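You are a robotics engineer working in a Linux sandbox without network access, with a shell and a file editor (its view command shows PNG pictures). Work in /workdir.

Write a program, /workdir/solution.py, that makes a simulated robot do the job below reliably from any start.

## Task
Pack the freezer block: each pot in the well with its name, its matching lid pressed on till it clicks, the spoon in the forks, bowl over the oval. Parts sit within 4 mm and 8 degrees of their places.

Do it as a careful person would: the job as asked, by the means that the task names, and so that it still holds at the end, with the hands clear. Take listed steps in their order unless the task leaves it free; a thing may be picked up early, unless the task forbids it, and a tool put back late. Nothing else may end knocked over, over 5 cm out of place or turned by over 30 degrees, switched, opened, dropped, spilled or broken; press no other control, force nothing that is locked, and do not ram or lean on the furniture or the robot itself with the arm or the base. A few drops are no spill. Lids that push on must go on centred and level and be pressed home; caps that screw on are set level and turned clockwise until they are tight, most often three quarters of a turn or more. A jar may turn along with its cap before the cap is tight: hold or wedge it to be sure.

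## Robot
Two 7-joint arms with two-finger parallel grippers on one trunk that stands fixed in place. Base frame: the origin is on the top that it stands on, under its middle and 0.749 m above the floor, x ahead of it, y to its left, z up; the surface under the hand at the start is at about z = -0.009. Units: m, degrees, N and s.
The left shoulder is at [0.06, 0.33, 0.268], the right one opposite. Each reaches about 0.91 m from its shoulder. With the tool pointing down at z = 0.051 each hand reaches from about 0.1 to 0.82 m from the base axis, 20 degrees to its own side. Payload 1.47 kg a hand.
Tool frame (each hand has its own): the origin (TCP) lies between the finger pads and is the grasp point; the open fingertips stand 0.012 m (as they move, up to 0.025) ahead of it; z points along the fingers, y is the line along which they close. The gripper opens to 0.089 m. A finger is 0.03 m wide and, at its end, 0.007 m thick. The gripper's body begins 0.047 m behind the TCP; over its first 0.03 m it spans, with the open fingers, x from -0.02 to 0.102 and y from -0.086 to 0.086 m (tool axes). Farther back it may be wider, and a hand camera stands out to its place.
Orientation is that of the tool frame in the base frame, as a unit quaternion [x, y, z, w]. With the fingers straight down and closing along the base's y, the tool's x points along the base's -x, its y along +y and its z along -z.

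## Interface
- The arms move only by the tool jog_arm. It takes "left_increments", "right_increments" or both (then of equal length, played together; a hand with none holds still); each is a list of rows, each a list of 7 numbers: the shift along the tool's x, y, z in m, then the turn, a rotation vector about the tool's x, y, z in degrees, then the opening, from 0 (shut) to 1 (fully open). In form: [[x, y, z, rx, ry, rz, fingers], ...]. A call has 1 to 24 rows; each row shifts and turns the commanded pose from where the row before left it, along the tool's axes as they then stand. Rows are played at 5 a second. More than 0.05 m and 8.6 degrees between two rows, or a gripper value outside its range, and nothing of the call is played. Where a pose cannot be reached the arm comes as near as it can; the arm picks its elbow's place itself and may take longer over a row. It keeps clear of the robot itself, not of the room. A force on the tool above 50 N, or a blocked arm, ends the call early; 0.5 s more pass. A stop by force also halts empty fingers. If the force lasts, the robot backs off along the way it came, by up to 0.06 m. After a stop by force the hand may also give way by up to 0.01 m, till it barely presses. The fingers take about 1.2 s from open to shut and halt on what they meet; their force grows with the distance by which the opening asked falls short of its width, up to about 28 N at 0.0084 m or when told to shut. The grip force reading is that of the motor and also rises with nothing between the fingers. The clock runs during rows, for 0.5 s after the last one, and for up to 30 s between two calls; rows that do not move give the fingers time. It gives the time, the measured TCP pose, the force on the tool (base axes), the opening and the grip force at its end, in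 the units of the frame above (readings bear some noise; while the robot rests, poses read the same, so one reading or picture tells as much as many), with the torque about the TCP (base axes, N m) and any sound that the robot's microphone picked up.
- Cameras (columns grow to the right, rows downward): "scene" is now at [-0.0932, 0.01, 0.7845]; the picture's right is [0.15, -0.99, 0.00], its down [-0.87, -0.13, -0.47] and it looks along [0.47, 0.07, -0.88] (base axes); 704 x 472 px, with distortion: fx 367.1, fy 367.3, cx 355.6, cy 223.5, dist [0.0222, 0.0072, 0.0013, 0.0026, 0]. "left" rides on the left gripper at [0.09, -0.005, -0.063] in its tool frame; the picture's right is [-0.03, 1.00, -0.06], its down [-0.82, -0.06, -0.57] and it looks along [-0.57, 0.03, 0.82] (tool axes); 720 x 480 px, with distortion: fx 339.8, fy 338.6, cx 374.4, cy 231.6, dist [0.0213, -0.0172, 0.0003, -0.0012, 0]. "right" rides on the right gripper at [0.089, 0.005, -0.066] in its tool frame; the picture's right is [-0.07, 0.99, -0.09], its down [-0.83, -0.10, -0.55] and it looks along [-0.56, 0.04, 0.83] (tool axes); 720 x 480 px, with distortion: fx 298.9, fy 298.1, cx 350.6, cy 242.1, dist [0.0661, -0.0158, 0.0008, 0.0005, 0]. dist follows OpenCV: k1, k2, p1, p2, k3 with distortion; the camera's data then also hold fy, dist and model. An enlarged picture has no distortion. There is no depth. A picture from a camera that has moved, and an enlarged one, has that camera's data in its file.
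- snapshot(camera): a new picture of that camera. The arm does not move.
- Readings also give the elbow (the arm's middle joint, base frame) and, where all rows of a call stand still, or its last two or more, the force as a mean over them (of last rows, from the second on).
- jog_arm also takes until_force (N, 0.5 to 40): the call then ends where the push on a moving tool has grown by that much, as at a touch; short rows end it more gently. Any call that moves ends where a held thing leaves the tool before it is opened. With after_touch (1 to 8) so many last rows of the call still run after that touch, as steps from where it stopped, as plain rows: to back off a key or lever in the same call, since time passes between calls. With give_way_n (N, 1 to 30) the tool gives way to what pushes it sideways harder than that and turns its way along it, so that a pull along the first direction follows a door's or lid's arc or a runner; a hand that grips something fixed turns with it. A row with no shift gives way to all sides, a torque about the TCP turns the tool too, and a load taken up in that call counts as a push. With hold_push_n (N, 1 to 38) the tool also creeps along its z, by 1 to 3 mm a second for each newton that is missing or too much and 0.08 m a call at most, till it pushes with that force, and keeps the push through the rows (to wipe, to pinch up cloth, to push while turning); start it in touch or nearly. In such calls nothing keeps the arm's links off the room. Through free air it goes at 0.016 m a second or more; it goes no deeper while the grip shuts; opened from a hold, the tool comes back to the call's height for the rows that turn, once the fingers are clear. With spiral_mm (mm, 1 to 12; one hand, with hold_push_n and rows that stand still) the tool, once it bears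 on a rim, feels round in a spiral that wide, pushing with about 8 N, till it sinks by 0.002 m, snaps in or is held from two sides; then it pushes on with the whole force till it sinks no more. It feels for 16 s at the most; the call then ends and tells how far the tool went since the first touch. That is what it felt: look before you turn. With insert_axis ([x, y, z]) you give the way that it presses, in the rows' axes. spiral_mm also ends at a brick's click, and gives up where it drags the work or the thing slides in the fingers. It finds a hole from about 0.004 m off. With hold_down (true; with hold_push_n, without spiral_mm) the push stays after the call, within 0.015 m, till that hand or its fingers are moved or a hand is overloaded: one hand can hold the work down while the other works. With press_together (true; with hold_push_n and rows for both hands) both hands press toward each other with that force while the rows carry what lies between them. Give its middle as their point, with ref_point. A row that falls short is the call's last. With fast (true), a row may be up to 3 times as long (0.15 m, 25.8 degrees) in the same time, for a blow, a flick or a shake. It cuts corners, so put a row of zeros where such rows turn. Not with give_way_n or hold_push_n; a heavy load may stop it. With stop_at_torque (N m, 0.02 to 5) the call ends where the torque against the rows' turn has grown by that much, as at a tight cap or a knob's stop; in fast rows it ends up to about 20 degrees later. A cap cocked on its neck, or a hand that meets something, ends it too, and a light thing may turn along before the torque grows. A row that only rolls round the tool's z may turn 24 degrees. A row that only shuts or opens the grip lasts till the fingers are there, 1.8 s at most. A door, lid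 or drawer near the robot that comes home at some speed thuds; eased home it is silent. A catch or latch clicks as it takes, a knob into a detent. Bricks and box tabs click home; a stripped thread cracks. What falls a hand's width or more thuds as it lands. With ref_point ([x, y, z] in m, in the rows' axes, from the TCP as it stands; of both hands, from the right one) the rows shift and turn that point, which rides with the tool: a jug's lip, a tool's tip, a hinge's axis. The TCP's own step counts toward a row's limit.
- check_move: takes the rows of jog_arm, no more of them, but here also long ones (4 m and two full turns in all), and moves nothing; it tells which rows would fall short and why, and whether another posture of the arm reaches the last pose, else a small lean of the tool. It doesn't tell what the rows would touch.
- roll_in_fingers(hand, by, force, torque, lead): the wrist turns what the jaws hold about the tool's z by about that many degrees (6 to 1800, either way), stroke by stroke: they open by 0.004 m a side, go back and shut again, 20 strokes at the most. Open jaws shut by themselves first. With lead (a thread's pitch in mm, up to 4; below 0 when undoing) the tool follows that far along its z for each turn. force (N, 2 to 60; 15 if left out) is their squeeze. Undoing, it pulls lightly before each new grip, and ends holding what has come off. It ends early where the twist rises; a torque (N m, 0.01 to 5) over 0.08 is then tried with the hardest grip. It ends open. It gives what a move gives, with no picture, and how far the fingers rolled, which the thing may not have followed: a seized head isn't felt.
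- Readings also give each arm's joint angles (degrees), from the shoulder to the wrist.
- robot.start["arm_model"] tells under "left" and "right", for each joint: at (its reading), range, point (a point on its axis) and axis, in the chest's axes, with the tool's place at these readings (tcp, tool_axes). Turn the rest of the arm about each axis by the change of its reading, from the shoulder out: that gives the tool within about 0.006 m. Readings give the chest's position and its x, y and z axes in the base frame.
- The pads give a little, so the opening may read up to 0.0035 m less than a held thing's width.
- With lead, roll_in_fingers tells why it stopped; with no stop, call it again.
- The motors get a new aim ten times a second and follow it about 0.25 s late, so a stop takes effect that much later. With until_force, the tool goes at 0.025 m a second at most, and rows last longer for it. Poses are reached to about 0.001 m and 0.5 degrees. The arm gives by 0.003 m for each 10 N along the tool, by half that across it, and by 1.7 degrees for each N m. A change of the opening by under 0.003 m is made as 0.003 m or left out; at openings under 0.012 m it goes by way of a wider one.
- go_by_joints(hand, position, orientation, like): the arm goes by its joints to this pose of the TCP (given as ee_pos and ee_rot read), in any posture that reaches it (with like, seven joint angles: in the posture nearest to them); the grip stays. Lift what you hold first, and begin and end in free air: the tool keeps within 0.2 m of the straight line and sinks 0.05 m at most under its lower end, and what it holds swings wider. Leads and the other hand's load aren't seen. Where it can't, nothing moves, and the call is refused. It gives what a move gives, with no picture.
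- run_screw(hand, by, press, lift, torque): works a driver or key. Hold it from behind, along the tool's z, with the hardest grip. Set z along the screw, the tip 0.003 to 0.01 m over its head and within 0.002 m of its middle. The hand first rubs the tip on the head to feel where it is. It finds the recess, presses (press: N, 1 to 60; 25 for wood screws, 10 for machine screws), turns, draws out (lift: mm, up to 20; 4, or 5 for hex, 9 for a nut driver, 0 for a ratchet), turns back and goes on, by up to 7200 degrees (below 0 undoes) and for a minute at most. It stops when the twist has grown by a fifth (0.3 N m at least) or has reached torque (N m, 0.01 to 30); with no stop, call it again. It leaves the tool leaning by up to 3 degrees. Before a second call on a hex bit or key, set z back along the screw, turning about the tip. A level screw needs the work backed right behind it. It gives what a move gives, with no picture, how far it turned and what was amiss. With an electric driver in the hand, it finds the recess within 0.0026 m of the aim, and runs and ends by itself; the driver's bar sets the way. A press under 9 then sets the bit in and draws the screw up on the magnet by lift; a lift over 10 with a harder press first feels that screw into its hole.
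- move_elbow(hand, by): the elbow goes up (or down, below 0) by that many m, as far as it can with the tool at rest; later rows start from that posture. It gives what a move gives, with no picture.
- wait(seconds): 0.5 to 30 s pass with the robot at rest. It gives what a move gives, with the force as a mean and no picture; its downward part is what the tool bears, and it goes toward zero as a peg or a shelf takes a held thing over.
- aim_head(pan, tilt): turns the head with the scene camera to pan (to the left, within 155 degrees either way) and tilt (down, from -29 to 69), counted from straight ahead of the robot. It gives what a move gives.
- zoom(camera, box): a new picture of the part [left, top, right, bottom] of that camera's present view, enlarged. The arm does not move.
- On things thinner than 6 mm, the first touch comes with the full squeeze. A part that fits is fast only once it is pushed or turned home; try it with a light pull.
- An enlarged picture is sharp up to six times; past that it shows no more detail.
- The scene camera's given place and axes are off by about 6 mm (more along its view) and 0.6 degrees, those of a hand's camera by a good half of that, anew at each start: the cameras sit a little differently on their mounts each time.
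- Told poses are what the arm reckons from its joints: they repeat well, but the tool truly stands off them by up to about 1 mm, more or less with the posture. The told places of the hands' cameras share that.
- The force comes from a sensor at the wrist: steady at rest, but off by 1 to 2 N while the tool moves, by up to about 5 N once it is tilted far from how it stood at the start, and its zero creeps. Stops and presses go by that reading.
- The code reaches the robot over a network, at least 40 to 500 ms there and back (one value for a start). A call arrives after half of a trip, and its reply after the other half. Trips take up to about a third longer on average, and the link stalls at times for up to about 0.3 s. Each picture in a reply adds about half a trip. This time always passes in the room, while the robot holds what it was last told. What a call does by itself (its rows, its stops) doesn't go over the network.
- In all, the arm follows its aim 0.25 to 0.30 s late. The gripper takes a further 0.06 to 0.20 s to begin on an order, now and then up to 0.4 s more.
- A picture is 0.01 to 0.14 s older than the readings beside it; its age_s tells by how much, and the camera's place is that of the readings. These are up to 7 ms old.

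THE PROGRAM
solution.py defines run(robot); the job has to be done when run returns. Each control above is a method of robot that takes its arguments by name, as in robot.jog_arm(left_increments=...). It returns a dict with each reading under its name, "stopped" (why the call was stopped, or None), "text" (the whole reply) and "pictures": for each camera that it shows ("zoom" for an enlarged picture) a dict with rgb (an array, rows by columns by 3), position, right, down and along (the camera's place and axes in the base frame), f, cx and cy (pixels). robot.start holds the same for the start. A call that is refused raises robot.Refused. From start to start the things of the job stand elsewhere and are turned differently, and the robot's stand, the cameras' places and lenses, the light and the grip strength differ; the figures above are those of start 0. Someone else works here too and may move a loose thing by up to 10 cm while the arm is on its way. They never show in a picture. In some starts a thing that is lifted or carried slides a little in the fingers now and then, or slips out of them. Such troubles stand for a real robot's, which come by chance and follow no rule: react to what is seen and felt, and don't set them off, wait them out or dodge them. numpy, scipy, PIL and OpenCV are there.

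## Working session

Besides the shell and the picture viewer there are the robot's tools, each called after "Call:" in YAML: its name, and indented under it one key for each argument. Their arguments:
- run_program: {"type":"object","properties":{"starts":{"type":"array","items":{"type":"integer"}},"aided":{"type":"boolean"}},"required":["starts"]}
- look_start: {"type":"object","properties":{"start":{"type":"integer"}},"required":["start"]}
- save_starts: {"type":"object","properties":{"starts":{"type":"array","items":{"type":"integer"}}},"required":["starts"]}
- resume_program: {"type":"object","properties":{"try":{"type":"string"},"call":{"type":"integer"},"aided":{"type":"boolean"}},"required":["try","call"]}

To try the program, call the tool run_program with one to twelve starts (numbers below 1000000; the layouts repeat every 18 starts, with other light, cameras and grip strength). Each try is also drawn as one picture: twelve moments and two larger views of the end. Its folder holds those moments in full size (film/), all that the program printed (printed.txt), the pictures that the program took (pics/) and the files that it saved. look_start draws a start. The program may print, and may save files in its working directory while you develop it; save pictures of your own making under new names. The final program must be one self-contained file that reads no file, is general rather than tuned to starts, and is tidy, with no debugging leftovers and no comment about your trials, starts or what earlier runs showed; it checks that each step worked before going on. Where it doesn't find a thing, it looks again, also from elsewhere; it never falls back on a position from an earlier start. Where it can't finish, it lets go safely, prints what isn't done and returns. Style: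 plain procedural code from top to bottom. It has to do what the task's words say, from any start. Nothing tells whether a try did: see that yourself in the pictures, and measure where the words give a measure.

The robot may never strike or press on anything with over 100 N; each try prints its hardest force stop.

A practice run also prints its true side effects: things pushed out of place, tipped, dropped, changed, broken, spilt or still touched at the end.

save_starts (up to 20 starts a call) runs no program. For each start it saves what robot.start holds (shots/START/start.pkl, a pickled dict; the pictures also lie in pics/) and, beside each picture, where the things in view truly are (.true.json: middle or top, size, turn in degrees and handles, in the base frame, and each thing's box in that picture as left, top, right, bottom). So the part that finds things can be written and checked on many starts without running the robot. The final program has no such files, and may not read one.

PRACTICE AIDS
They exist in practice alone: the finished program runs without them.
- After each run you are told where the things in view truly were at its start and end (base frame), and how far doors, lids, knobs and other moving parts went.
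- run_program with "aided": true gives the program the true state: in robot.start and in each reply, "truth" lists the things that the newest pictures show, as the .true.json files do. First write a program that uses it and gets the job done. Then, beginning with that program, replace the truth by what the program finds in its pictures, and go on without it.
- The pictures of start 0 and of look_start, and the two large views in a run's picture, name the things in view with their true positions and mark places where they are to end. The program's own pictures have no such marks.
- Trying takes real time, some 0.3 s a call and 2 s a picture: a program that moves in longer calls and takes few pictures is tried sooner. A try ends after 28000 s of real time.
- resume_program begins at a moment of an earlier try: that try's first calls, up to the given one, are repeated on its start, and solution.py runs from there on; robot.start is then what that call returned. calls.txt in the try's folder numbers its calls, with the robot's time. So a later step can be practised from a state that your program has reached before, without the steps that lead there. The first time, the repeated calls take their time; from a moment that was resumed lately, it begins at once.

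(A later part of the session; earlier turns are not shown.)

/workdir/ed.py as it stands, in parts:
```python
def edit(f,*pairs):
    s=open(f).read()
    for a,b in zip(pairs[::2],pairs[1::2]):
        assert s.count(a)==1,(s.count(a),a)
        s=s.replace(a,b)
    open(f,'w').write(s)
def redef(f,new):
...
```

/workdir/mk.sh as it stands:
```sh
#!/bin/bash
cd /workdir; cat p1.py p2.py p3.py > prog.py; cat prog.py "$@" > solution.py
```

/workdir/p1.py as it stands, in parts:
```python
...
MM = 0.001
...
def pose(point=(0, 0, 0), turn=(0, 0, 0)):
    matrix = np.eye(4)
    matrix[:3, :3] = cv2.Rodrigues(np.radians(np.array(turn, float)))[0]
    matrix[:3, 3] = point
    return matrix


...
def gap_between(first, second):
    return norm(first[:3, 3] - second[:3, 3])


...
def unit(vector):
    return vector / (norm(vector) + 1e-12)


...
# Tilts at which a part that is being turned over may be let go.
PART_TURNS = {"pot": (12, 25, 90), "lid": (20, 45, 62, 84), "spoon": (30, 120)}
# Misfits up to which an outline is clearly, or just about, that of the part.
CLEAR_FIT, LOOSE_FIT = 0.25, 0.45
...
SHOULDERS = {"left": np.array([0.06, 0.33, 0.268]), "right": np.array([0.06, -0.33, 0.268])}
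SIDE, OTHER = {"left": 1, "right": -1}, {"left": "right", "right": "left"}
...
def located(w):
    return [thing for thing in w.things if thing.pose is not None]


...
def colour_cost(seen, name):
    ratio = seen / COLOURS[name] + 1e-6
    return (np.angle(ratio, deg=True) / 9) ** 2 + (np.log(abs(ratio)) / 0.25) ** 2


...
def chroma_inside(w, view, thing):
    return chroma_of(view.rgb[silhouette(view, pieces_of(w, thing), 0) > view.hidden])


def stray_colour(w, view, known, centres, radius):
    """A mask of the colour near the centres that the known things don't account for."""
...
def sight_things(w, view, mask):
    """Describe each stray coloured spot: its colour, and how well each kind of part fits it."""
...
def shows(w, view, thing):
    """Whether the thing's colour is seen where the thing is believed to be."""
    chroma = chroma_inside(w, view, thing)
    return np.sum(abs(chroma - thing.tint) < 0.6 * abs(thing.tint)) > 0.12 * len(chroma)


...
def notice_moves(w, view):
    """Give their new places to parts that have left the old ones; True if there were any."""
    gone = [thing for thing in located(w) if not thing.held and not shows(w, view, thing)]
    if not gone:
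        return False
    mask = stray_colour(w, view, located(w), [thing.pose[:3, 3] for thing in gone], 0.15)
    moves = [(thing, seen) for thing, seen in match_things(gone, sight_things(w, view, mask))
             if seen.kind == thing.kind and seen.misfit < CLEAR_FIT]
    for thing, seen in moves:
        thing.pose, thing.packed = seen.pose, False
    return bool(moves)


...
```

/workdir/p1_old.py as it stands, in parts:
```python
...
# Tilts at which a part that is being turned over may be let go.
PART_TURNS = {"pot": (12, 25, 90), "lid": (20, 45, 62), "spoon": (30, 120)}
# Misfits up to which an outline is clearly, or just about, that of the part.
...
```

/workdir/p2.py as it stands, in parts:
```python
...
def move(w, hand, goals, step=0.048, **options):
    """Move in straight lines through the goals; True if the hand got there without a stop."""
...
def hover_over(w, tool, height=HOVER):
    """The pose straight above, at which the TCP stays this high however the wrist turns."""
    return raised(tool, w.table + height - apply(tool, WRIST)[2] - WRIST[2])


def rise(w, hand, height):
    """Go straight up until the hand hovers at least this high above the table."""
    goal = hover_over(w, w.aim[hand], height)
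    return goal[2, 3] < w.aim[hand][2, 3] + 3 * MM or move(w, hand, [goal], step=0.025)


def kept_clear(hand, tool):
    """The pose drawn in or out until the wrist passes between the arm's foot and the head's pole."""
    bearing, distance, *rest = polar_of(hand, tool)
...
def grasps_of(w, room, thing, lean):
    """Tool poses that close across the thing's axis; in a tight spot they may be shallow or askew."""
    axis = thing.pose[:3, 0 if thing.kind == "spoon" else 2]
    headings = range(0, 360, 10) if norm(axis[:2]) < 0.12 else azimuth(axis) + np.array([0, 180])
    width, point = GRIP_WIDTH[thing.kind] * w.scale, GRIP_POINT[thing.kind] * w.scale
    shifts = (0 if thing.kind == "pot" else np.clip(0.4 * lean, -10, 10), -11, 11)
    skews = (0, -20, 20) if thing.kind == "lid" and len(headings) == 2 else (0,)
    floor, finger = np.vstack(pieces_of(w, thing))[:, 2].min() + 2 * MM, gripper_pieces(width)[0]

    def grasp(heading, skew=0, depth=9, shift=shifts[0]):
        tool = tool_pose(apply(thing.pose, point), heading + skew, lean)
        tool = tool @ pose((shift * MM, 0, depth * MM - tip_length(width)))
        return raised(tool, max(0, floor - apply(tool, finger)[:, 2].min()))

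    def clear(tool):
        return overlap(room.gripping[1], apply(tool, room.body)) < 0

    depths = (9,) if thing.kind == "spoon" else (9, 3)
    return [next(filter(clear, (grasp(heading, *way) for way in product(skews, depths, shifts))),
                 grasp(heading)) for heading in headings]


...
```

```bash
cd /workdir && cat p3.py
```

```text
# -------------------------------------------------------------------------------- the steps

def look_round(w):
    """Find the table's edges before the arms move, and once more with the arms raised."""
    for _ in range(2):
        for camera in w.mount:
            note_table_edges(w, look(w, camera))
        place_walls(w)
        park_both(w)


def calibrate(w):
    """Find the block and use its rings to correct all three cameras."""
    w.block, sightings = None, []
    park_both(w)
    for camera in w.mount:
        view = look(w, camera)
        view = look_closer(w, view, search_block(view, None)[0][:3, 3], 0.2)
        found = spot_block(w, view)
        if found:
            w.block, w.scale, edges = found
            sightings.append((view, edges))
            break
    else:
        return False
    angles = [(-110, 0, 0.16), (-55, 25, 0.17), (0, -15, 0.2), (55, 25, 0.17), (110, 0, 0.16)]
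    for hand in ("right", "left"):
        for view in views_round(w, hand, w.block[:3, 3], angles):
            found = spot_block(w, view)
            if found:
                sightings.append((view, found[2]))
    for _ in range(2):
        sightings = adjust_cameras(w, sightings)
        if len(sightings) < 4:
            return False
    name_wells(w, sightings)
    on_block = apply(inv(w.block), map_points(w.table)) / w.scale - BLOCK_TOP.mean(0)
    w.bare = (abs(on_block[..., :2]) < np.ptp(BLOCK_TOP, axis=0)[:2] / 2 + 0.06).all(-1)
    return True


def check_closely(w, matches):
    """Look from nearby at doubtful matches, and at all others of their hue; True if there were any."""
    doubts = [seen.tint for thing, seen in matches if seen.camera != "scene" or seen.misfit > CLEAR_FIT / 2
              or (seen.kind, min(COLOURS, key=partial(colour_cost, seen.tint))) != (thing.kind, thing.colour)]
    unchecked = [seen for _, seen in matches
                 if not seen.checked and any(abs(np.angle(np.divide(doubts, seen.tint), deg=True)) < 12)]
    for seen in unchecked:
        views, seen.checked = close_views(w, seen.pose[:3, 3]), True
        for seen.kind, (place, misfit) in seen.fits.items():
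            seen.fits[seen.kind] = fit_pose(w, seen, views, place, SLIDING) if views else (place, 2 * misfit)
        if views:
            conclude(w, seen, views)
    return bool(unchecked)


def survey(w, ignored=()):
    """Look over the table until each missing part is matched with a stray coloured spot."""
    wanted, sightings, matches = [thing for thing in w.things if thing.pose is None], [], []

    def settled():
        return len(wanted) == sum(thing.tumbled or seen.fits[thing.kind][1] < CLEAR_FIT for thing, seen in matches)

    for view in chain(overviews(w), [None]):
        if view:
            known = [*located(w), *ignored, *(seen for seen in sightings if seen.misfit < CLEAR_FIT)]
            fresh = sight_things(w, view, stray_colour(w, view, known, list(SHOULDERS.values()), 0.82))
            ranked, sightings = sorted(sightings + fresh, key=lambda seen: seen.misfit - seen.checked), []
            for seen in ranked:
                if all(gap_between(seen.pose, other.pose) > 0.04 for other in sightings):
                    sightings.append(seen)
        matches = match_things(wanted, sightings)
        while (settled() or not view) and check_closely(w, [pair for pair in matches if not pair[0].tumbled]):
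            matches = match_things(wanted, sightings)
        if settled():
            break
    for thing, seen in matches:
        thing.pose, misfit = seen.fits[thing.kind]
        thing.tumbled = thing.tumbled or misfit > CLEAR_FIT
        thing.tint = thing.tint if thing.tumbled else seen.tint
    place_walls(w)


def first_guesses(w, thing, views, point):
    """The likeliest poses at the place near the point where the views agree on the thing's colour."""
    grid = np.moveaxis(np.mgrid[-30:31, -30:31, -4:16], 0, -1) * 4 * MM + point
    votes = np.zeros(grid.shape[:3])
    others = [points for other in located(w) for points in pieces_of(w, other)]
    for view in views:
        known = 1 - np.maximum(view.hidden, silhouette(view, others, MM))
        score = np.float32(resembles(chroma_of(view.rgb), thing.tint) * (0.2 + 1.8 * known) - known)
        votes += sample(score, project(view, grid).reshape(len(grid), -1, 2)).reshape(votes.shape)
    votes = ndimage.gaussian_filter(votes.clip(0), 1.5) - (grid - point)[..., 2]
    if votes.max() < 0.1 + 0.3 * len(views):
        return []
    middle = grid[np.unravel_index(votes.argmax(), votes.shape)]
    if thing.kind == "spoon":
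        guesses = [pose(middle, (0, 0, yaw)) @ pose(-BOWL * w.scale, (roll, 0, 0))
                   for yaw, roll in product(range(0, 360, 4), (0, 90, 180, 270))]
    else:
        turns = [(0, 0), (0, 180), *product(range(0, 360, 30), (30, 60, 90, 135))]
        guesses = [pose(middle, tilt * np.r_[direction(yaw), 0]) for yaw, tilt in turns
                   if thing.kind == "pot" or tilt <= 90]
    patches = [cut_patch(w, view, thing, pose(middle), 0.05, 64) for view in views]
    return sorted(guesses, key=lambda guess: sum(mismatch(w, p, thing, guess) for p in patches))[:6]


def at_rest(w, thing, place):
    """The nearest pose in which the thing lies squarely on the table."""
    up = place[2, :3]
    square = up * ((0, 0, 1) if abs(up[2]) > 0.7 else (thing.kind != "spoon", 1, 0))
    place = place @ pose(turn=Rotation.align_vectors([up], [square + 1e-9])[0].as_rotvec(degrees=True))
    return raised(place, w.table - np.vstack(pieces_of(w, thing, place))[:, 2].min())


def inspect(w, thing):
    """Find from several sides how a thing lies that may have fallen; False if it is not there."""
    last, thing.pose = thing.pose, None
    point = np.r_[last[:2, 3], w.table + 0.02]
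    views = close_views(w, point)
    if norm(point - w.block[:3, 3]) < 0.17:
        any(follow_block(w, view) for view in views)
    seat = [seat_of(w, thing)] if views and gap_between(last, seat_of(w, thing)) < 0.12 else []
    guesses = seat + first_guesses(w, thing, views, point)
    free = [fit_pose(w, thing, views, guess, ANY_WAY) for guess in guesses]
    fits = [fit_pose(w, thing, views, place, SLIDING)
            for place in seat + [at_rest(w, thing, place) for place, _ in free]]
    fits += [(place, 1.2 * misfit + 0.02) for place, misfit in free]
    fits = [(place, misfit) for place, misfit in fits if misfit < LOOSE_FIT]
    if fits:
        thing.pose = min(fits, key=lambda fit: fit[1] * (1 + tilt_of(fit[0]) / 2000))[0]
        if thing.kind == "lid" and thing.pose[:, 2] @ last[:, 2] < 0:
            thing.pose = thing.pose @ pose(turn=(180, 0, 0))
    return bool(fits)


def touch_top(w, lid, width):
    """Set the fingertips lightly on the middle of a lid; gives the hand and how proud it stands."""
    maps, body = room_for(w, lid).gripping, hand_points(width, 0)
    top, options = raised(lid.pose, LID_HALF * w.scale)[:3, 3], []
    for hand, heading, lean in product(SHOULDERS, range(0, 360, 15), LEANS[:6]):
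        tool = tool_pose(top, heading, lean) @ pose((np.sign(lean) * FINGER_HALF, 0, -tip_length(width)))
        way = 3 * gap_between(tool, w.aim[hand]) + norm(turn_between(tool, w.aim[hand])) / 40
        options.append((pose_cost(w, maps, body, hand, tool) + way + abs(lean) / 5, tool, hand))
    for _, tool, hand in best_few(options, 8):
        above = raised(tool, 0.04)
        near = gap_between(above, w.aim[hand]) < 0.03 and norm(turn_between(tool, w.aim[hand])) < 45
        if (near or travel(w, hand, hover_over(w, tool))) and in_reach(w, hand, [above, tool]):
            move(w, hand, [above], 0.02)
            set_fingers(w, hand, width)
            move(w, hand, [raised(tool, 0.012)], 0.005, until_force=6)
            move(w, hand, [raised(tool, -0.014)], 0.0015, until_force=3)
            return hand, (measured(w, hand) - tool)[2, 3]
    return None, np.inf


def find_again(w, thing):
    """Look for a thing that was moved or has fallen, first nearby and then all over the table."""
    found, ignored = thing.pose is not None and inspect(w, thing), []
    while not found and len(ignored) < 4:
        survey(w, ignored)
        if thing.pose is None:
            break
        ignored.append(SimpleNamespace(kind=thing.kind, pose=thing.pose))
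        found = not thing.tumbled or inspect(w, thing)
    flat_lid = found and thing.kind == "lid" and abs(thing.pose[2, 2]) > 0.99
    if flat_lid and thing.tumbled and not is_seated(w, thing):
        # A lid's outline is the same either way up, so feel for its hollow.
        hollow = touch_top(w, thing, 0.004)[1] < -3 * MM
        thing.pose = pose(thing.pose[:3, 3], (180 * hollow, 0, 0))
    thing.tumbled = thing.tumbled and not found
    return found


def track(w, hand, thing):
    """Update the thing's place from the hand's picture; gives its displacement, or None."""
    view = look(w, hand)
    if notice_moves(w, view):
        return None
    freedoms = SLIDING if thing.kind == "spoon" or abs(thing.pose[2, 2]) < 0.9 else SLIDING[:2]
    place, misfit = fit_pose(w, thing, [view], thing.pose, freedoms)
    if misfit > LOOSE_FIT:
        thing.tumbled = True
        return None
    displacement, thing.pose = place @ inv(thing.pose), place
    return displacement


def holding(w, hand):
    return w.reading[hand + "_width"] > w.opening[hand] * FULL_WIDTH + 4 * MM


def pick(w, hand, thing, grasp):
    """Close in on the thing under the hand's camera and grip it."""
    width = GRIP_WIDTH[thing.kind] * w.scale
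    w.opening[hand] = (width + PLAY) / FULL_WIDTH
    top = np.vstack(pieces_of(w, thing))[:, 2].max()
    above = top + 0.012 - apply(grasp, gripper_pieces(width)[0])[:, 2].min()
    for height, step, options in ((above + 0.02, 0.03, {}), (0, 0.005, {"until_force": 6})):
        displacement = track(w, hand, thing)
        if displacement is None or gap_between(displacement @ grasp, grasp) > 0.008:
            return False
        grasp = displacement @ grasp
        goals = [raised(grasp, max(height, above)), raised(grasp, height)]
        if not move(w, hand, goals, step, **options):
            if gap_between(measured(w, hand), grasp) > 3 * MM:
                thing.tumbled = True
                return False
            move(w, hand, [raised(w.aim[hand], 4 * MM)])
    set_fingers(w, hand, width - SQUEEZE)
    thing.tumbled = not holding(w, hand) or abs(w.reading[hand + "_width"] - width) > 6 * MM
    return not thing.tumbled


def held_pose(w, hand, thing, held, view):
    """Where the thing sits in the fingers: it can slide between the pads and pivot about them."""
    tool = measured(w, hand)
    freedoms = np.vstack([np.c_[tool[:3, :3].T, np.zeros((3, 3))], np.r_[0, 0, 0, tool[:3, 1]]])
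    place, misfit = fit_pose(w, thing, [view], tool @ held, freedoms, stiffness=0.3)
    thing.pose = place if misfit < LOOSE_FIT else tool @ held
    return inv(tool) @ thing.pose


def insert(w, hand, thing, goal):
    """Lower the held thing into its seat; True once the hand has got down to the goal."""
    if not move(w, hand, [raised(goal, SEAT_DEPTH[thing.kind] * w.scale + 4 * MM)], 0.01, until_force=8):
        return False
    for feel_round in (False, True):
        if feel_round:
            down = (-goal[2, :3]).tolist()
            move(w, hand, [w.aim[hand]] * 4, hold_push_n=10, spiral_mm=4, insert_axis=down)
        below = raised(w.aim[hand], goal[2, 3] - 5 * MM - w.aim[hand][2, 3])
        move(w, hand, [below], 0.002, until_force=9, give_way_n=2)
        if not holding(w, hand):
            return False
        if measured(w, hand)[2, 3] - goal[2, 3] < SEAT_SLACK[thing.kind]:
            thing.pose = seat_of(w, thing)
            return True
    return False


def seat_ready(w, thing):
    return thing.kind != "lid" or any(other.packed for other in w.things if other.colour == thing.colour)


def deliver(w, hand, thing, tries):
    """Try so often to put the held thing into its seat; failing that, set it down on the table."""
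    held, tilted = inv(measured(w, hand)) @ thing.pose, tilt_of(thing.pose) > 8
    if tilted:
        held = held_pose(w, hand, thing, held, look(w, hand))
    notice_moves(w, look(w, "scene"))
    for attempt in range(tries + 2):
        thing.pose = w.aim[hand] @ held
        room, may_seat = room_for(w, thing), attempt < tries and seat_ready(w, thing)
        places = places_for(w, room, hand, thing, w.aim[hand], free_spot(w, room, hand, thing))
        for _, goal, in_seat in sorted(places, key=lambda place: place[0]):
            path, cost = carry_path(w, room, hand, thing, w.aim[hand], goal)
            if cost < np.inf and (may_seat or not in_seat) and in_reach(w, hand, path + [goal]):
                break
        else:
            break
        arrived = move(w, hand, path, 0.03)
        thing.pose = measured(w, hand) @ held
        if not holding(w, hand):
            break
        view, on_block = look(w, hand), inv(w.block) @ goal @ held
        held = held_pose(w, hand, thing, held, view)
        if not arrived or notice_moves(w, view):
            continue
        if not in_seat:
            move(w, hand, [raised(goal, -0.01)], 0.003, until_force=4)
            thing.pose = measured(w, hand) @ held
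            thing.tumbled = tilted or not may_seat or tilt_of(thing.pose) > 8 or not holding(w, hand)
            thing.pose, thing.regrips = at_rest(w, thing, thing.pose), thing.regrips + 1
            return
        if follow_block(w, view) or follow_block(w, look(w, "scene")) or attempt:
            corrected = w.block @ on_block @ inv(held)
            if norm((corrected - goal)[:2, 3]) < 0.012 and insert(w, hand, thing, corrected):
                return
        if not holding(w, hand):
            break
    thing.tumbled = True
    set_down(w, hand)


def set_down(w, hand):
    if holding(w, hand):
        move(w, hand, [raised(w.aim[hand], w.table - w.aim[hand][2, 3])], 0.005, until_force=4)


def let_go(w, hand):
    if holding(w, hand):
        set_fingers(w, hand, w.reading[hand + "_width"] + PLAY)
    rise(w, hand, 0.12)


def press_lid(w, lid):
    """Press a lid that lies level on its pot until it clicks; True if it is home."""
    for force in (35, 40):
        hand, proud = touch_top(w, lid, PRESS_WIDTH)
        if not -2.5 * MM < proud < 4 * MM:
            return False
        move(w, hand, [raised(w.aim[hand], -0.033)], 0.0015, until_force=force)
        if not lid.clicked:
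            move(w, hand, [w.aim[hand]] * 10, hold_push_n=38)
        rise(w, hand, 0.12)
        if lid.clicked:
            return True
    return False


def is_seated(w, thing):
    offset = inv(seat_of(w, thing)) @ thing.pose
    turned = max(tilt_of(offset), abs(azimuth(offset[:, 0])) if thing.kind == "spoon" else 0)
    return norm(offset[:3, 3]) < 3 * MM and turned < 6


def looks_seated(w, thing, view):
    place, misfit = fit_pose(w, thing, [view], seat_of(w, thing), SLIDING, stiffness=0.1)
    return misfit < LOOSE_FIT and gap_between(place, seat_of(w, thing)) < 3.5 * MM


def check_seats(w, things, views):
    """Parts that neither these views nor further ones show in their seats must be found again."""
    for view in chain(views, (look_closer(w, view, w.block[:3, 3], 0.17) for view in overviews(w))):
        if follow_block(w, view):
            for thing in things:
                thing.pose = seat_of(w, thing)
            things = [thing for thing in things if not looks_seated(w, thing, view)]
        if not things:
            break
    for thing in things:
        thing.packed, thing.tumbled = False, True


def pack(w, thing):
    """Bring one part into its seat, finding and gripping it anew as often as that takes."""
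    w.current, failed_presses = thing, 0
    for _ in range(14):
        if (thing.pose is None or thing.tumbled) and not find_again(w, thing):
            return False
        if is_seated(w, thing):
            thing.pose = seat_of(w, thing)
            if thing.kind != "lid" or press_lid(w, thing) or thing.clicked:
                return True
            failed_presses += 1
            if failed_presses == 1:
                thing.tumbled = True
                continue
        latched = thing.kind == "lid" and thing.clicked
        plan = seat_ready(w, thing) and not latched and w.blockages < 4 and plan_pick(w, thing)
        if not plan:
            return False
        hand, grasp = plan
        thing.tried.append(grasp)
        thing.held = pick(w, hand, thing, grasp)
        if thing.held:
            deliver(w, hand, thing, 0 if failed_presses > 1 else 3)
            thing.held, thing.tried, failed_presses = False, [], 0
        let_go(w, hand)
        if not thing.tumbled and is_seated(w, thing):
            check_seats(w, [thing], [look(w, hand)])
    return False


def pack_all(w):
    survey(w)
    order = sorted(w.things[:-1], key=lambda thing: (thing.kind == "lid", abs(w.wells[thing.colour][0])))
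    for _ in range(3):
        for thing in order + w.things[-1:]:
            if not thing.packed and seat_ready(w, thing):
                thing.packed = pack(w, thing)
        check_seats(w, [thing for thing in w.things if thing.packed and thing.kind != "pot"], [])
        if all(thing.packed for thing in w.things):
            break


def name_of(thing):
    return "spoon" if thing.kind == "spoon" else f"{FOODS[thing.colour]} {thing.kind}"


def run(robot):
    w = SimpleNamespace(robot=robot, reading=robot.start, current=None, blockages=0,
                        mount={camera: np.eye(4) for camera in ("scene", "left", "right")},
                        block=None, scale=1.0, table=0.0, bare=np.ones(MAP_SIZE, bool),
                        edge_counts=np.zeros((360, len(EDGE_BINS) - 1)))
    w.aim = {hand: measured(w, hand) for hand in SHOULDERS}
    w.opening = dict.fromkeys(SHOULDERS, 1.0)
    w.things = [SimpleNamespace(kind=kind, colour=colour, tint=COLOURS[colour], pose=None, tried=[],
                                regrips=0, tumbled=False, held=False, clicked=False, packed=False)
                for kind, colour in [*product(("pot", "lid"), FOODS), ("spoon", "pink")]]
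    try:
        look_round(w)
        if any(calibrate(w) for _ in range(3)):
            pack_all(w)
        else:
            print("The freezer block was not found.")
    except robot.Refused as refusal:
        print("A call was refused:", refusal)
    for hand in SHOULDERS:
        set_down(w, hand)
        let_go(w, hand)
    park_both(w)
    left = [name_of(thing) for thing in w.things if not thing.packed]
    print("Not done: " + ", ".join(left) if left else "The freezer block is packed.")
```

```bash
cd /workdir && cat dev.py x11.py; cat story.py lg.sh ed.py sn.py
```

```text
# ---- development harness
import pickle as _pk, time as _time, traceback as _tb
_LOG=[]; _T={}; _OUT=[]; _N=[0]; _W=[None]
def _say(*a): _OUT.append('%d %.0fs '%(_N[0],_W[0].reading['time_s'])+' '.join(str(x) for x in a))
def _tname(t): return 'weaning spoon' if t.kind=='spoon' else FOODS[t.colour]+' pot' if t.kind=='pot' else t.colour+' pot lid'
def _mm(v): return np.round(np.array(v)*1e3,1).tolist()
def _where(t):
    if t.pose is None: return name_of(t)+' ?'
    s='%s %s tilt %.1f'%(name_of(t),_mm(t.pose[:3,3]),tilt_of(t.pose))+(' TUMBLED' if t.tumbled else '')
    T=_T.get(_tname(t))
    if T: s+=' err %s truetilt %s'%(_mm(t.pose[:3,3]-T['centre']),T['tilt'])+(' yawerr %.1f'%wrap(azimuth(t.pose[:,0])-T['yaw']) if t.kind=='spoon' else '')
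    return s
def _hand(w,h):
    r=w.reading; return '%s %s w%.1f F%s J%s'%(h,_mm(r[h+'_ee_pos']),1e3*r[h+'_width'],r[h+'_contact_force'],np.round(r[h+'_joint angles']).astype(int).tolist())
def _after(name,f):
    g=globals()[name]
    def wrapped(*a,**k):
        r=g(*a,**k); f(r,*a,**k); return r
    globals()[name]=wrapped
def _call(r,w,name,**k):
    _W[0]=w; _N[0]+=1
    for t in r.get('truth') or []: _T[t['name']]=t
    _LOG.append((name,k,{a:({c:{x:y for x,y in p.items() if x!='rgb'} for c,p in b.items()} if a=='pictures' else b) for a,b in r.items()}))
    if r.get('heard'): _say('   HEARD',r['heard'])
    if r.get('stopped') and 'as much as' not in r['stopped']: _say('   STOP',r['stopped'][:220])
    if name=='check_move' and 'fall short' in r['text']: _say('   short',r['text'][r['text'].index('fall short'):][:170].replace('\n',' '))
    if name=='jog_arm' and 'out of reach' in r['text']: _say('   OUT OF REACH')
_after('call',_call)
_FIT=[0,0]
_after('fit_pose',lambda r,*a,**k:_FIT.__setitem__(1,r[0]))
_after('fit_pose',lambda r,*a,**k:_FIT.__setitem__(0,round(float(r[1]),2)))
_after('move',lambda r,w,h,g,step=0,**k:(k or not r) and _say('   move',r,{a:b for a,b in k.items() if a!='insert_axis'},_hand(w,h),'off',_mm((measured(w,h)-g[-1])[:3,3])))
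_after('adjust_cameras',lambda r,w,s:_say('adjust',len(r),''.join(v.camera[0] for v,_ in s),np.round([np.median(abs(ring_errors(*x,w.block,w.scale))) for x in s],2).tolist(),_mm(w.block[:3,3]),round(w.scale,4),'table',_mm(w.table),_T.get('freezer block',{}).get('foot_top_z'),{c:_mm(m[:3,3]) for c,m in w.mount.items()}))
_after('sight_things',lambda r,w,v,k:r and _say('  sight',v.camera,[(s.kind,np.round(s.pose[:2,3],2).tolist(),round(float(s.misfit),2),round(np.angle(s.tint,deg=True)),round(float(abs(s.tint)),2)) for s in r]))
_after('notice_moves',lambda r,w,v:r and _say('  MOVED',[_where(t) for t in located(w) if not t.packed and norm(t.pose[:2,3]-_P.get(name_of(t),0))>.02]))
_P={}
_nm=notice_moves
def notice_moves(w,v):
    _P.update({name_of(t):t.pose[:2,3].copy() for t in located(w)}); return _nm(w,v)
_after('check_seats',lambda r,w,T,v:v or _say('CHECK',[name_of(t) for t in w.things if not t.packed]))
_after('conclude',lambda r,w,s,v:s.checked and _say('  CLOSE',len(v),s.kind,_mm(s.pose[:2,3]),{k:round(float(f[1]),2) for k,f in s.fits.items()},round(np.angle(s.tint,deg=True)),round(float(abs(s.tint)),2)))
_after('survey',lambda r,w,*a:[_say(' survey',_where(t)) for t in w.things if not t.packed])
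_after('plan_pick',lambda r,w,t:_say('PLAN',name_of(t),r and (r[0],np.round(polar_of(*r[:2]),2).tolist())))
_after('track',lambda r,w,h,t:_say('  track',_where(t),_FIT[0]))
_after('pick',lambda r,w,h,t,g:_say('  pick',r,_hand(w,h)))
_after('held_pose',lambda r,w,h,t,held,v:_say('  held',_mm(r[:3,3]),'change',_mm((r-held)[:3,3]),np.round(norm(turn_between(r,held)),1),_where(t),_FIT[0]))
_after('follow_block',lambda r,w,v:_say('  block',r,_mm(w.block[:3,3]),round(azimuth(w.block[:,0]),2)))
_after('insert',lambda r,w,h,t,g:_say('  insert',r,'off seat',_mm((measured(w,h)-g)[:3,3])))
_after('inspect',lambda r,w,t:_say('  INSPECT',r,_where(t),_FIT[0]))
_after('touch_top',lambda r,w,t,x:_say('  touch',x,r[0],_mm(r[1])))
_after('press_lid',lambda r,w,t:_say('  press',r,t.clicked))
_after('looks_seated',lambda r,w,t,v:_say('  looks',r,_mm((_FIT[1]-seat_of(w,t))[:3,3]),_where(t),_FIT[0]))
_after('pack',lambda r,w,t:_say('PACKED' if r else 'FAILED',_where(t)))
_after('place_walls',lambda r,w:_say('walls',np.round(azimuth(w.walls[0].T)),w.walls[1]))
_CL=[-1]
_after('swing_to',lambda r,w,h,g:r or _say('  SWING FAILED',np.round(polar_of(h,g),2).tolist(),_hand(w,h)))
def _drift(r,w,name,**k):
    if name=='jog_arm':
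        h='left' if 'left_increments' in k else 'right'; e=np.array(r[h+'_elbow']); d=norm(e-posture(h,measured(w,h)).elbow); o=overhang(w,e)
        if (d>.12 or (o>-.05 and h=='right')) and len(k[h+'_increments'])>3: _say('   DRIFT %s %.2f overhang %.2f'%(h,d,o),np.round(r[h+'_joint angles']).astype(int).tolist())
_after('call',_drift)
_SNAP=[]
def _snap(name):
    import zlib
    g=globals()[name]
    def wrapped(w,*a):
        d={k:v for k,v in vars(w).items() if k not in('robot','reading')}; d['reading']={k:v for k,v in w.reading.items() if k!='pictures'}
        b=[SimpleNamespace(view=x.camera) if hasattr(x,'rgb') else x for x in a]
        _SNAP.append((name,_N[0],zlib.compress(_pk.dumps((d,b,dict(_T))),1)))
        return g(w,*a)
    globals()[name]=wrapped
for _n in ('track','held_pose','looks_seated','inspect','plan_pick','find_again','deliver','insert','follow_block','pack'): _snap(_n)
_call0=call
def call(w,name,**k):
    try: return _call0(w,name,**k)
    except w.robot.Refused as e: _say('   REFUSED',name,str(e)[:200]); raise
_run=run
def run(robot):
    try: _run(robot)
    except Exception: _OUT.append(_tb.format_exc()); print(_tb.format_exc()[-900:])
    finally:
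        open('log.txt','w').write('\n'.join(_OUT)+'\n')
        _pk.dump(({a:b for a,b in robot.start.items() if a!='pictures'},_LOG),open('log.pkl','wb')); _pk.dump(_SNAP,open('snap.pkl','wb'))
        print('calls',_N[0],'cpu',round(_time.process_time()))


_RNG=np.random.default_rng(int(_time.time())); _DROPPED=set(); _mv=move
def move(w,hand,goals,step=0.048,**k):
    t=w.current
    if t and t.held and step==0.03 and len(goals)>2 and name_of(t) not in _DROPPED and norm((goals[-1]-seat_of(w,t))[:2,3])<.05:
        _DROPPED.add(name_of(t)); d=_RNG.uniform(.008,.075); goals=list(goals); end=goals[-1]
        while len(goals)>2 and norm((goals[-2]-end)[:2,3])<d: goals.pop()
        a,b=(norm((g-end)[:2,3]) for g in goals[-2:]); goals[-1]=blend(goals[-2],goals[-1],np.clip((a-d)/(a-b+1e-9),0,1))
        _mv(w,hand,goals,step); set_fingers(w,hand,GRIP_WIDTH[t.kind]*w.scale+.005); _say('SPOILT',name_of(t),round(d*1e3)); return False
    return _mv(w,hand,goals,step,**k)
import re,sys
for run in sys.argv[1:]:
    print('==',run); out=[]
    for l in open(f'runs/{run}/log.txt'):
        n=l.split()[0]
        if 'SPOILT' in l: out.append(f'DROP{l.split()[-1]}@{n}')
        elif 'PLAN' in l: out.append('NOPLAN' if 'None' in l else 'P'+re.search(r"\('(.)",l)[1]+str(round(float(l.split(',')[-2]))))
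        elif 'INSPECT' in l:
            m=re.search(r'tilt ([\d.]+).* err (\[.*\]) truetilt (\d+)',l)
            out.append(f'i@{n}:%d/%s'%(float(m[1]),m[3])+('E' if max(map(abs,eval(m[2])))>3 else '') if m else f'iFAIL@{n}')
        elif ' touch 0.004' in l: out.append('t'+l.split()[-1])
        elif ' pick False' in l: out.append('pickF')
        elif ' insert False' in l: out.append('insF')
        elif ' press False' in l: out.append('pressF')
        elif 'MOVED' in l: out.append('MOVED')
        elif 'left the tool' in l: out.append('SLIP')
        elif 'SWING' in l or 'REFUSED' in l or 'blocked' in l or 'DRIFT' in l: out.append(l.split()[2]+'@'+n)
        elif 'PACKED' in l or 'FAILED' in l:
            if len(out)>1 or 'FAILED' in l: print(*l.split()[2:5],'|',' '.join(out)[:420])
            out=[]
#!/bin/bash
# lg.sh run from to : compact log between call numbers
awk -v a=${2:-0} -v b=${3:-99999} '$1>=a && $1<=b' runs/$1/log.txt | sed -E "s/ F\[[^]]*\]//; s/\{'until_force': ([0-9]+)/{uf\1/; s/'give_way_n': 2/gw/; s/, /,/g; s/  +/ /g; s/ J\[[^]]*\]//" | cut -c1-${W:-170}
def edit(f,*pairs):
    s=open(f).read()
    for a,b in zip(pairs[::2],pairs[1::2]):
        assert s.count(a)==1,(s.count(a),a)
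        s=s.replace(a,b)
    open(f,'w').write(s)
def redef(f,new):
    import re
    s=open(f).read()
    for part in re.split(r'\n\n\n(?=def )',new.strip('\n')):
        name=part.split('(')[0]+'('
        a=s.index('\n'+name)+1; m=s.find('\n\n\n',a); b=m if m>0 else len(s.rstrip('\n'))
        s=s[:a]+part+s[b:]
    open(f,'w').write(s)
import prog,pickle,zlib,rp
from prog import *
np.set_printoptions(suppress=True,linewidth=200,precision=2)
class Fake:
    class Refused(Exception): pass
    def __init__(s,L,n): s.L,s.n=L,n
    def __getattr__(s,name):
        def f(**k):
            m,_,r=s.L[s.n]; s.n+=1; assert m==name,(m,name,s.n)
            return dict(r,pictures={c:rp.rgb(p) for c,p in (r.get('pictures') or {}).items()})
        return f
def tname(t): return 'weaning spoon' if t.kind=='spoon' else FOODS[t.colour]+' pot' if t.kind=='pot' else t.colour+' pot lid'
def view_at(w,L,n):
    """view of call number n (1-based)"""
    keep=w.reading
    w.reading=next(r for _,_,r in L[n-1::-1] if 'left_ee_pos' in r)
    (c,p),=L[n-1][2]['pictures'].items(); v=make_view(w,L[n-1][1]['camera'],rp.rgb(p)); w.reading=keep; return v
def snaps(run,*names):
    S,L=rp.load('runs/'+run)
    for name,n,z in pickle.load(open(f'runs/{run}/snap.pkl','rb')):
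        if name in names:
            d,a,T=pickle.loads(zlib.decompress(z)); w=SimpleNamespace(**d); w.robot=Fake(L,n); w.L=L; w.current=None; w.blockages=0
            for t in w.things: t.regrips=getattr(t,"regrips",0); t.held=getattr(t,"held",t is getattr(w,"held",0))
            yield n,w,a,T
def patch_im(w,v,t,place,size=64,margin=.007):
    p=cut_patch(w,v,t,place,margin,size); r=render(w,p,t,place,1.3); f=lambda x:cv2.resize(np.float32(x).reshape(size,size,-1),(256,256),interpolation=cv2.INTER_NEAREST)
    g=np.dstack(np.meshgrid(*[np.linspace(-.5,size-.5,256)]*2)); im=sample(v.rgb,project(v,apply(p.pose,np.dstack([(g-p.centre)/p.focal,np.ones((256,256))]))))[...,::-1]
    return np.hstack([np.clip(im*1.3,0,255),255*f(np.c_[1-p.weight,abs(p.target),abs(r)])]).astype(np.uint8)
```

```bash
cd /workdir && cp p1.py p1_old.py; cp p2.py p2_old.py; cp p3.py p3_old.py; cat > e1.py <<'EOF'
from ed import *
redef('p1.py','''
def match_things(things, sightings, handicaps=0):
    """Pairs of a thing and the sighting that has its colour and outline, near its place if it had one."""
    costs = np.full((len(things), len(sightings)), np.inf)
    for (row, thing), (column, seen) in product(enumerate(things), enumerate(sightings)):
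        if thing.kind in seen.fits and (thing.pose is None or gap_between(thing.pose, seen.pose) < 0.115):
            misfit = seen.fits[thing.kind][1]
            outline = 30 * np.tanh(2 * misfit) + 8 * np.log(misfit / seen.misfit)
            costs[row, column] = colour_cost(seen.tint, thing.colour) + outline
    costs = np.minimum(costs + np.reshape(handicaps, (-1, 1)), 40)
    return [(things[row], sightings[column]) for row, column in zip(*linear_sum_assignment(costs))
            if costs[row, column] < 40]


def notice_moves(w, view):
    """Give their new places to parts that have left the old ones; True if there were any."""
    gone = [thing for thing in located(w) if not (thing.held or thing.packed or shows(w, view, thing))]
    if not gone:
        return False
    mask = stray_colour(w, view, located(w), [thing.pose[:3, 3] for thing in gone], 0.15)
    out_of_view = [8 * (len(chroma_inside(w, view, thing)) == 0) for thing in gone]
    moves = [(thing, seen) for thing, seen in match_things(gone, sight_things(w, view, mask), out_of_view)
             if seen.kind == thing.kind and seen.misfit < CLEAR_FIT]
    for thing, seen in moves:
        thing.pose = seen.pose
    return bool(moves)
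''')
edit('p1.py','"lid": (20, 45, 62, 84)','"lid": (20, 45, 62)')
edit('p3.py','thing.pose = place if misfit < LOOSE_FIT else tool @ held','thing.pose = place if misfit < CLEAR_FIT else tool @ held')
redef('p2.py','''
def rise(w, hand, height):
    """Go up until the hand hovers this high: straight, or else drawing away from the other arm."""
    away = unit((w.aim[hand][:3, 3] - SHOULDERS[OTHER[hand]]) * (1, 1, 0))
    goal = hover_over(w, w.aim[hand], height)
    return goal[2, 3] < w.aim[hand][2, 3] + 3 * MM or any(
        move(w, hand, [pose(aside * away) @ goal], step=0.025) for aside in (0, 0.04))
''')
EOF
python3 e1.py; grep -h "MOVED" runs/021*/log.txt runs/018*/log.txt | cut -c1-200; grep -h "  held " runs/021*/log.txt | awk '{print $NF}' | sort -n | tail -12 | tr '\n' ' '
```

```text
109 165s   MOVED ['carrot pot [314.2, 211.4, 22.0] tilt 0.0 err [-0.8, -0.6, 0.0] truetilt 0']
101 119s   MOVED ['tomato pot [235.5, 266.6, 16.8] tilt 0.0 err [-3.5, -0.4, -0.2] truetilt 0']
191 266s   MOVED ['lentil pot [455.9, 220.4, 15.8] tilt 0.0 err [-0.1, 0.4, 0.8] truetilt 0']
0.07 0.07 0.07 0.07 0.08 0.1 0.1 0.14 0.2 0.21 0.23 0.37 
```

```bash
cd /workdir && cat > e1.py <<'EOF'
from ed import *
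edit('p1.py','if not (thing.held or thing.packed or shows(w, view, thing))]','if not thing.held and not shows(w, view, thing)]',
'''    for thing, seen in moves:
        thing.pose = seen.pose
''','''    for thing, seen in moves:
        thing.pose, thing.packed = seen.pose, False
''')
edit('p2.py','''    shifts = (0 if thing.kind == "pot" else np.clip(0.4 * lean, -10, 10), -11, 11)
''','''    shifts = [0 if thing.kind == "pot" else np.clip(0.4 * lean, -10, 10), -11, 11]
    shifts += [-22, 22, -35, 35] * (thing.kind == "spoon")
''')
EOF
python3 e1.py; ./mk.sh dev.py; python3 -c "import ast;ast.parse(open('solution.py').read())"
```

```text
(no output)
```

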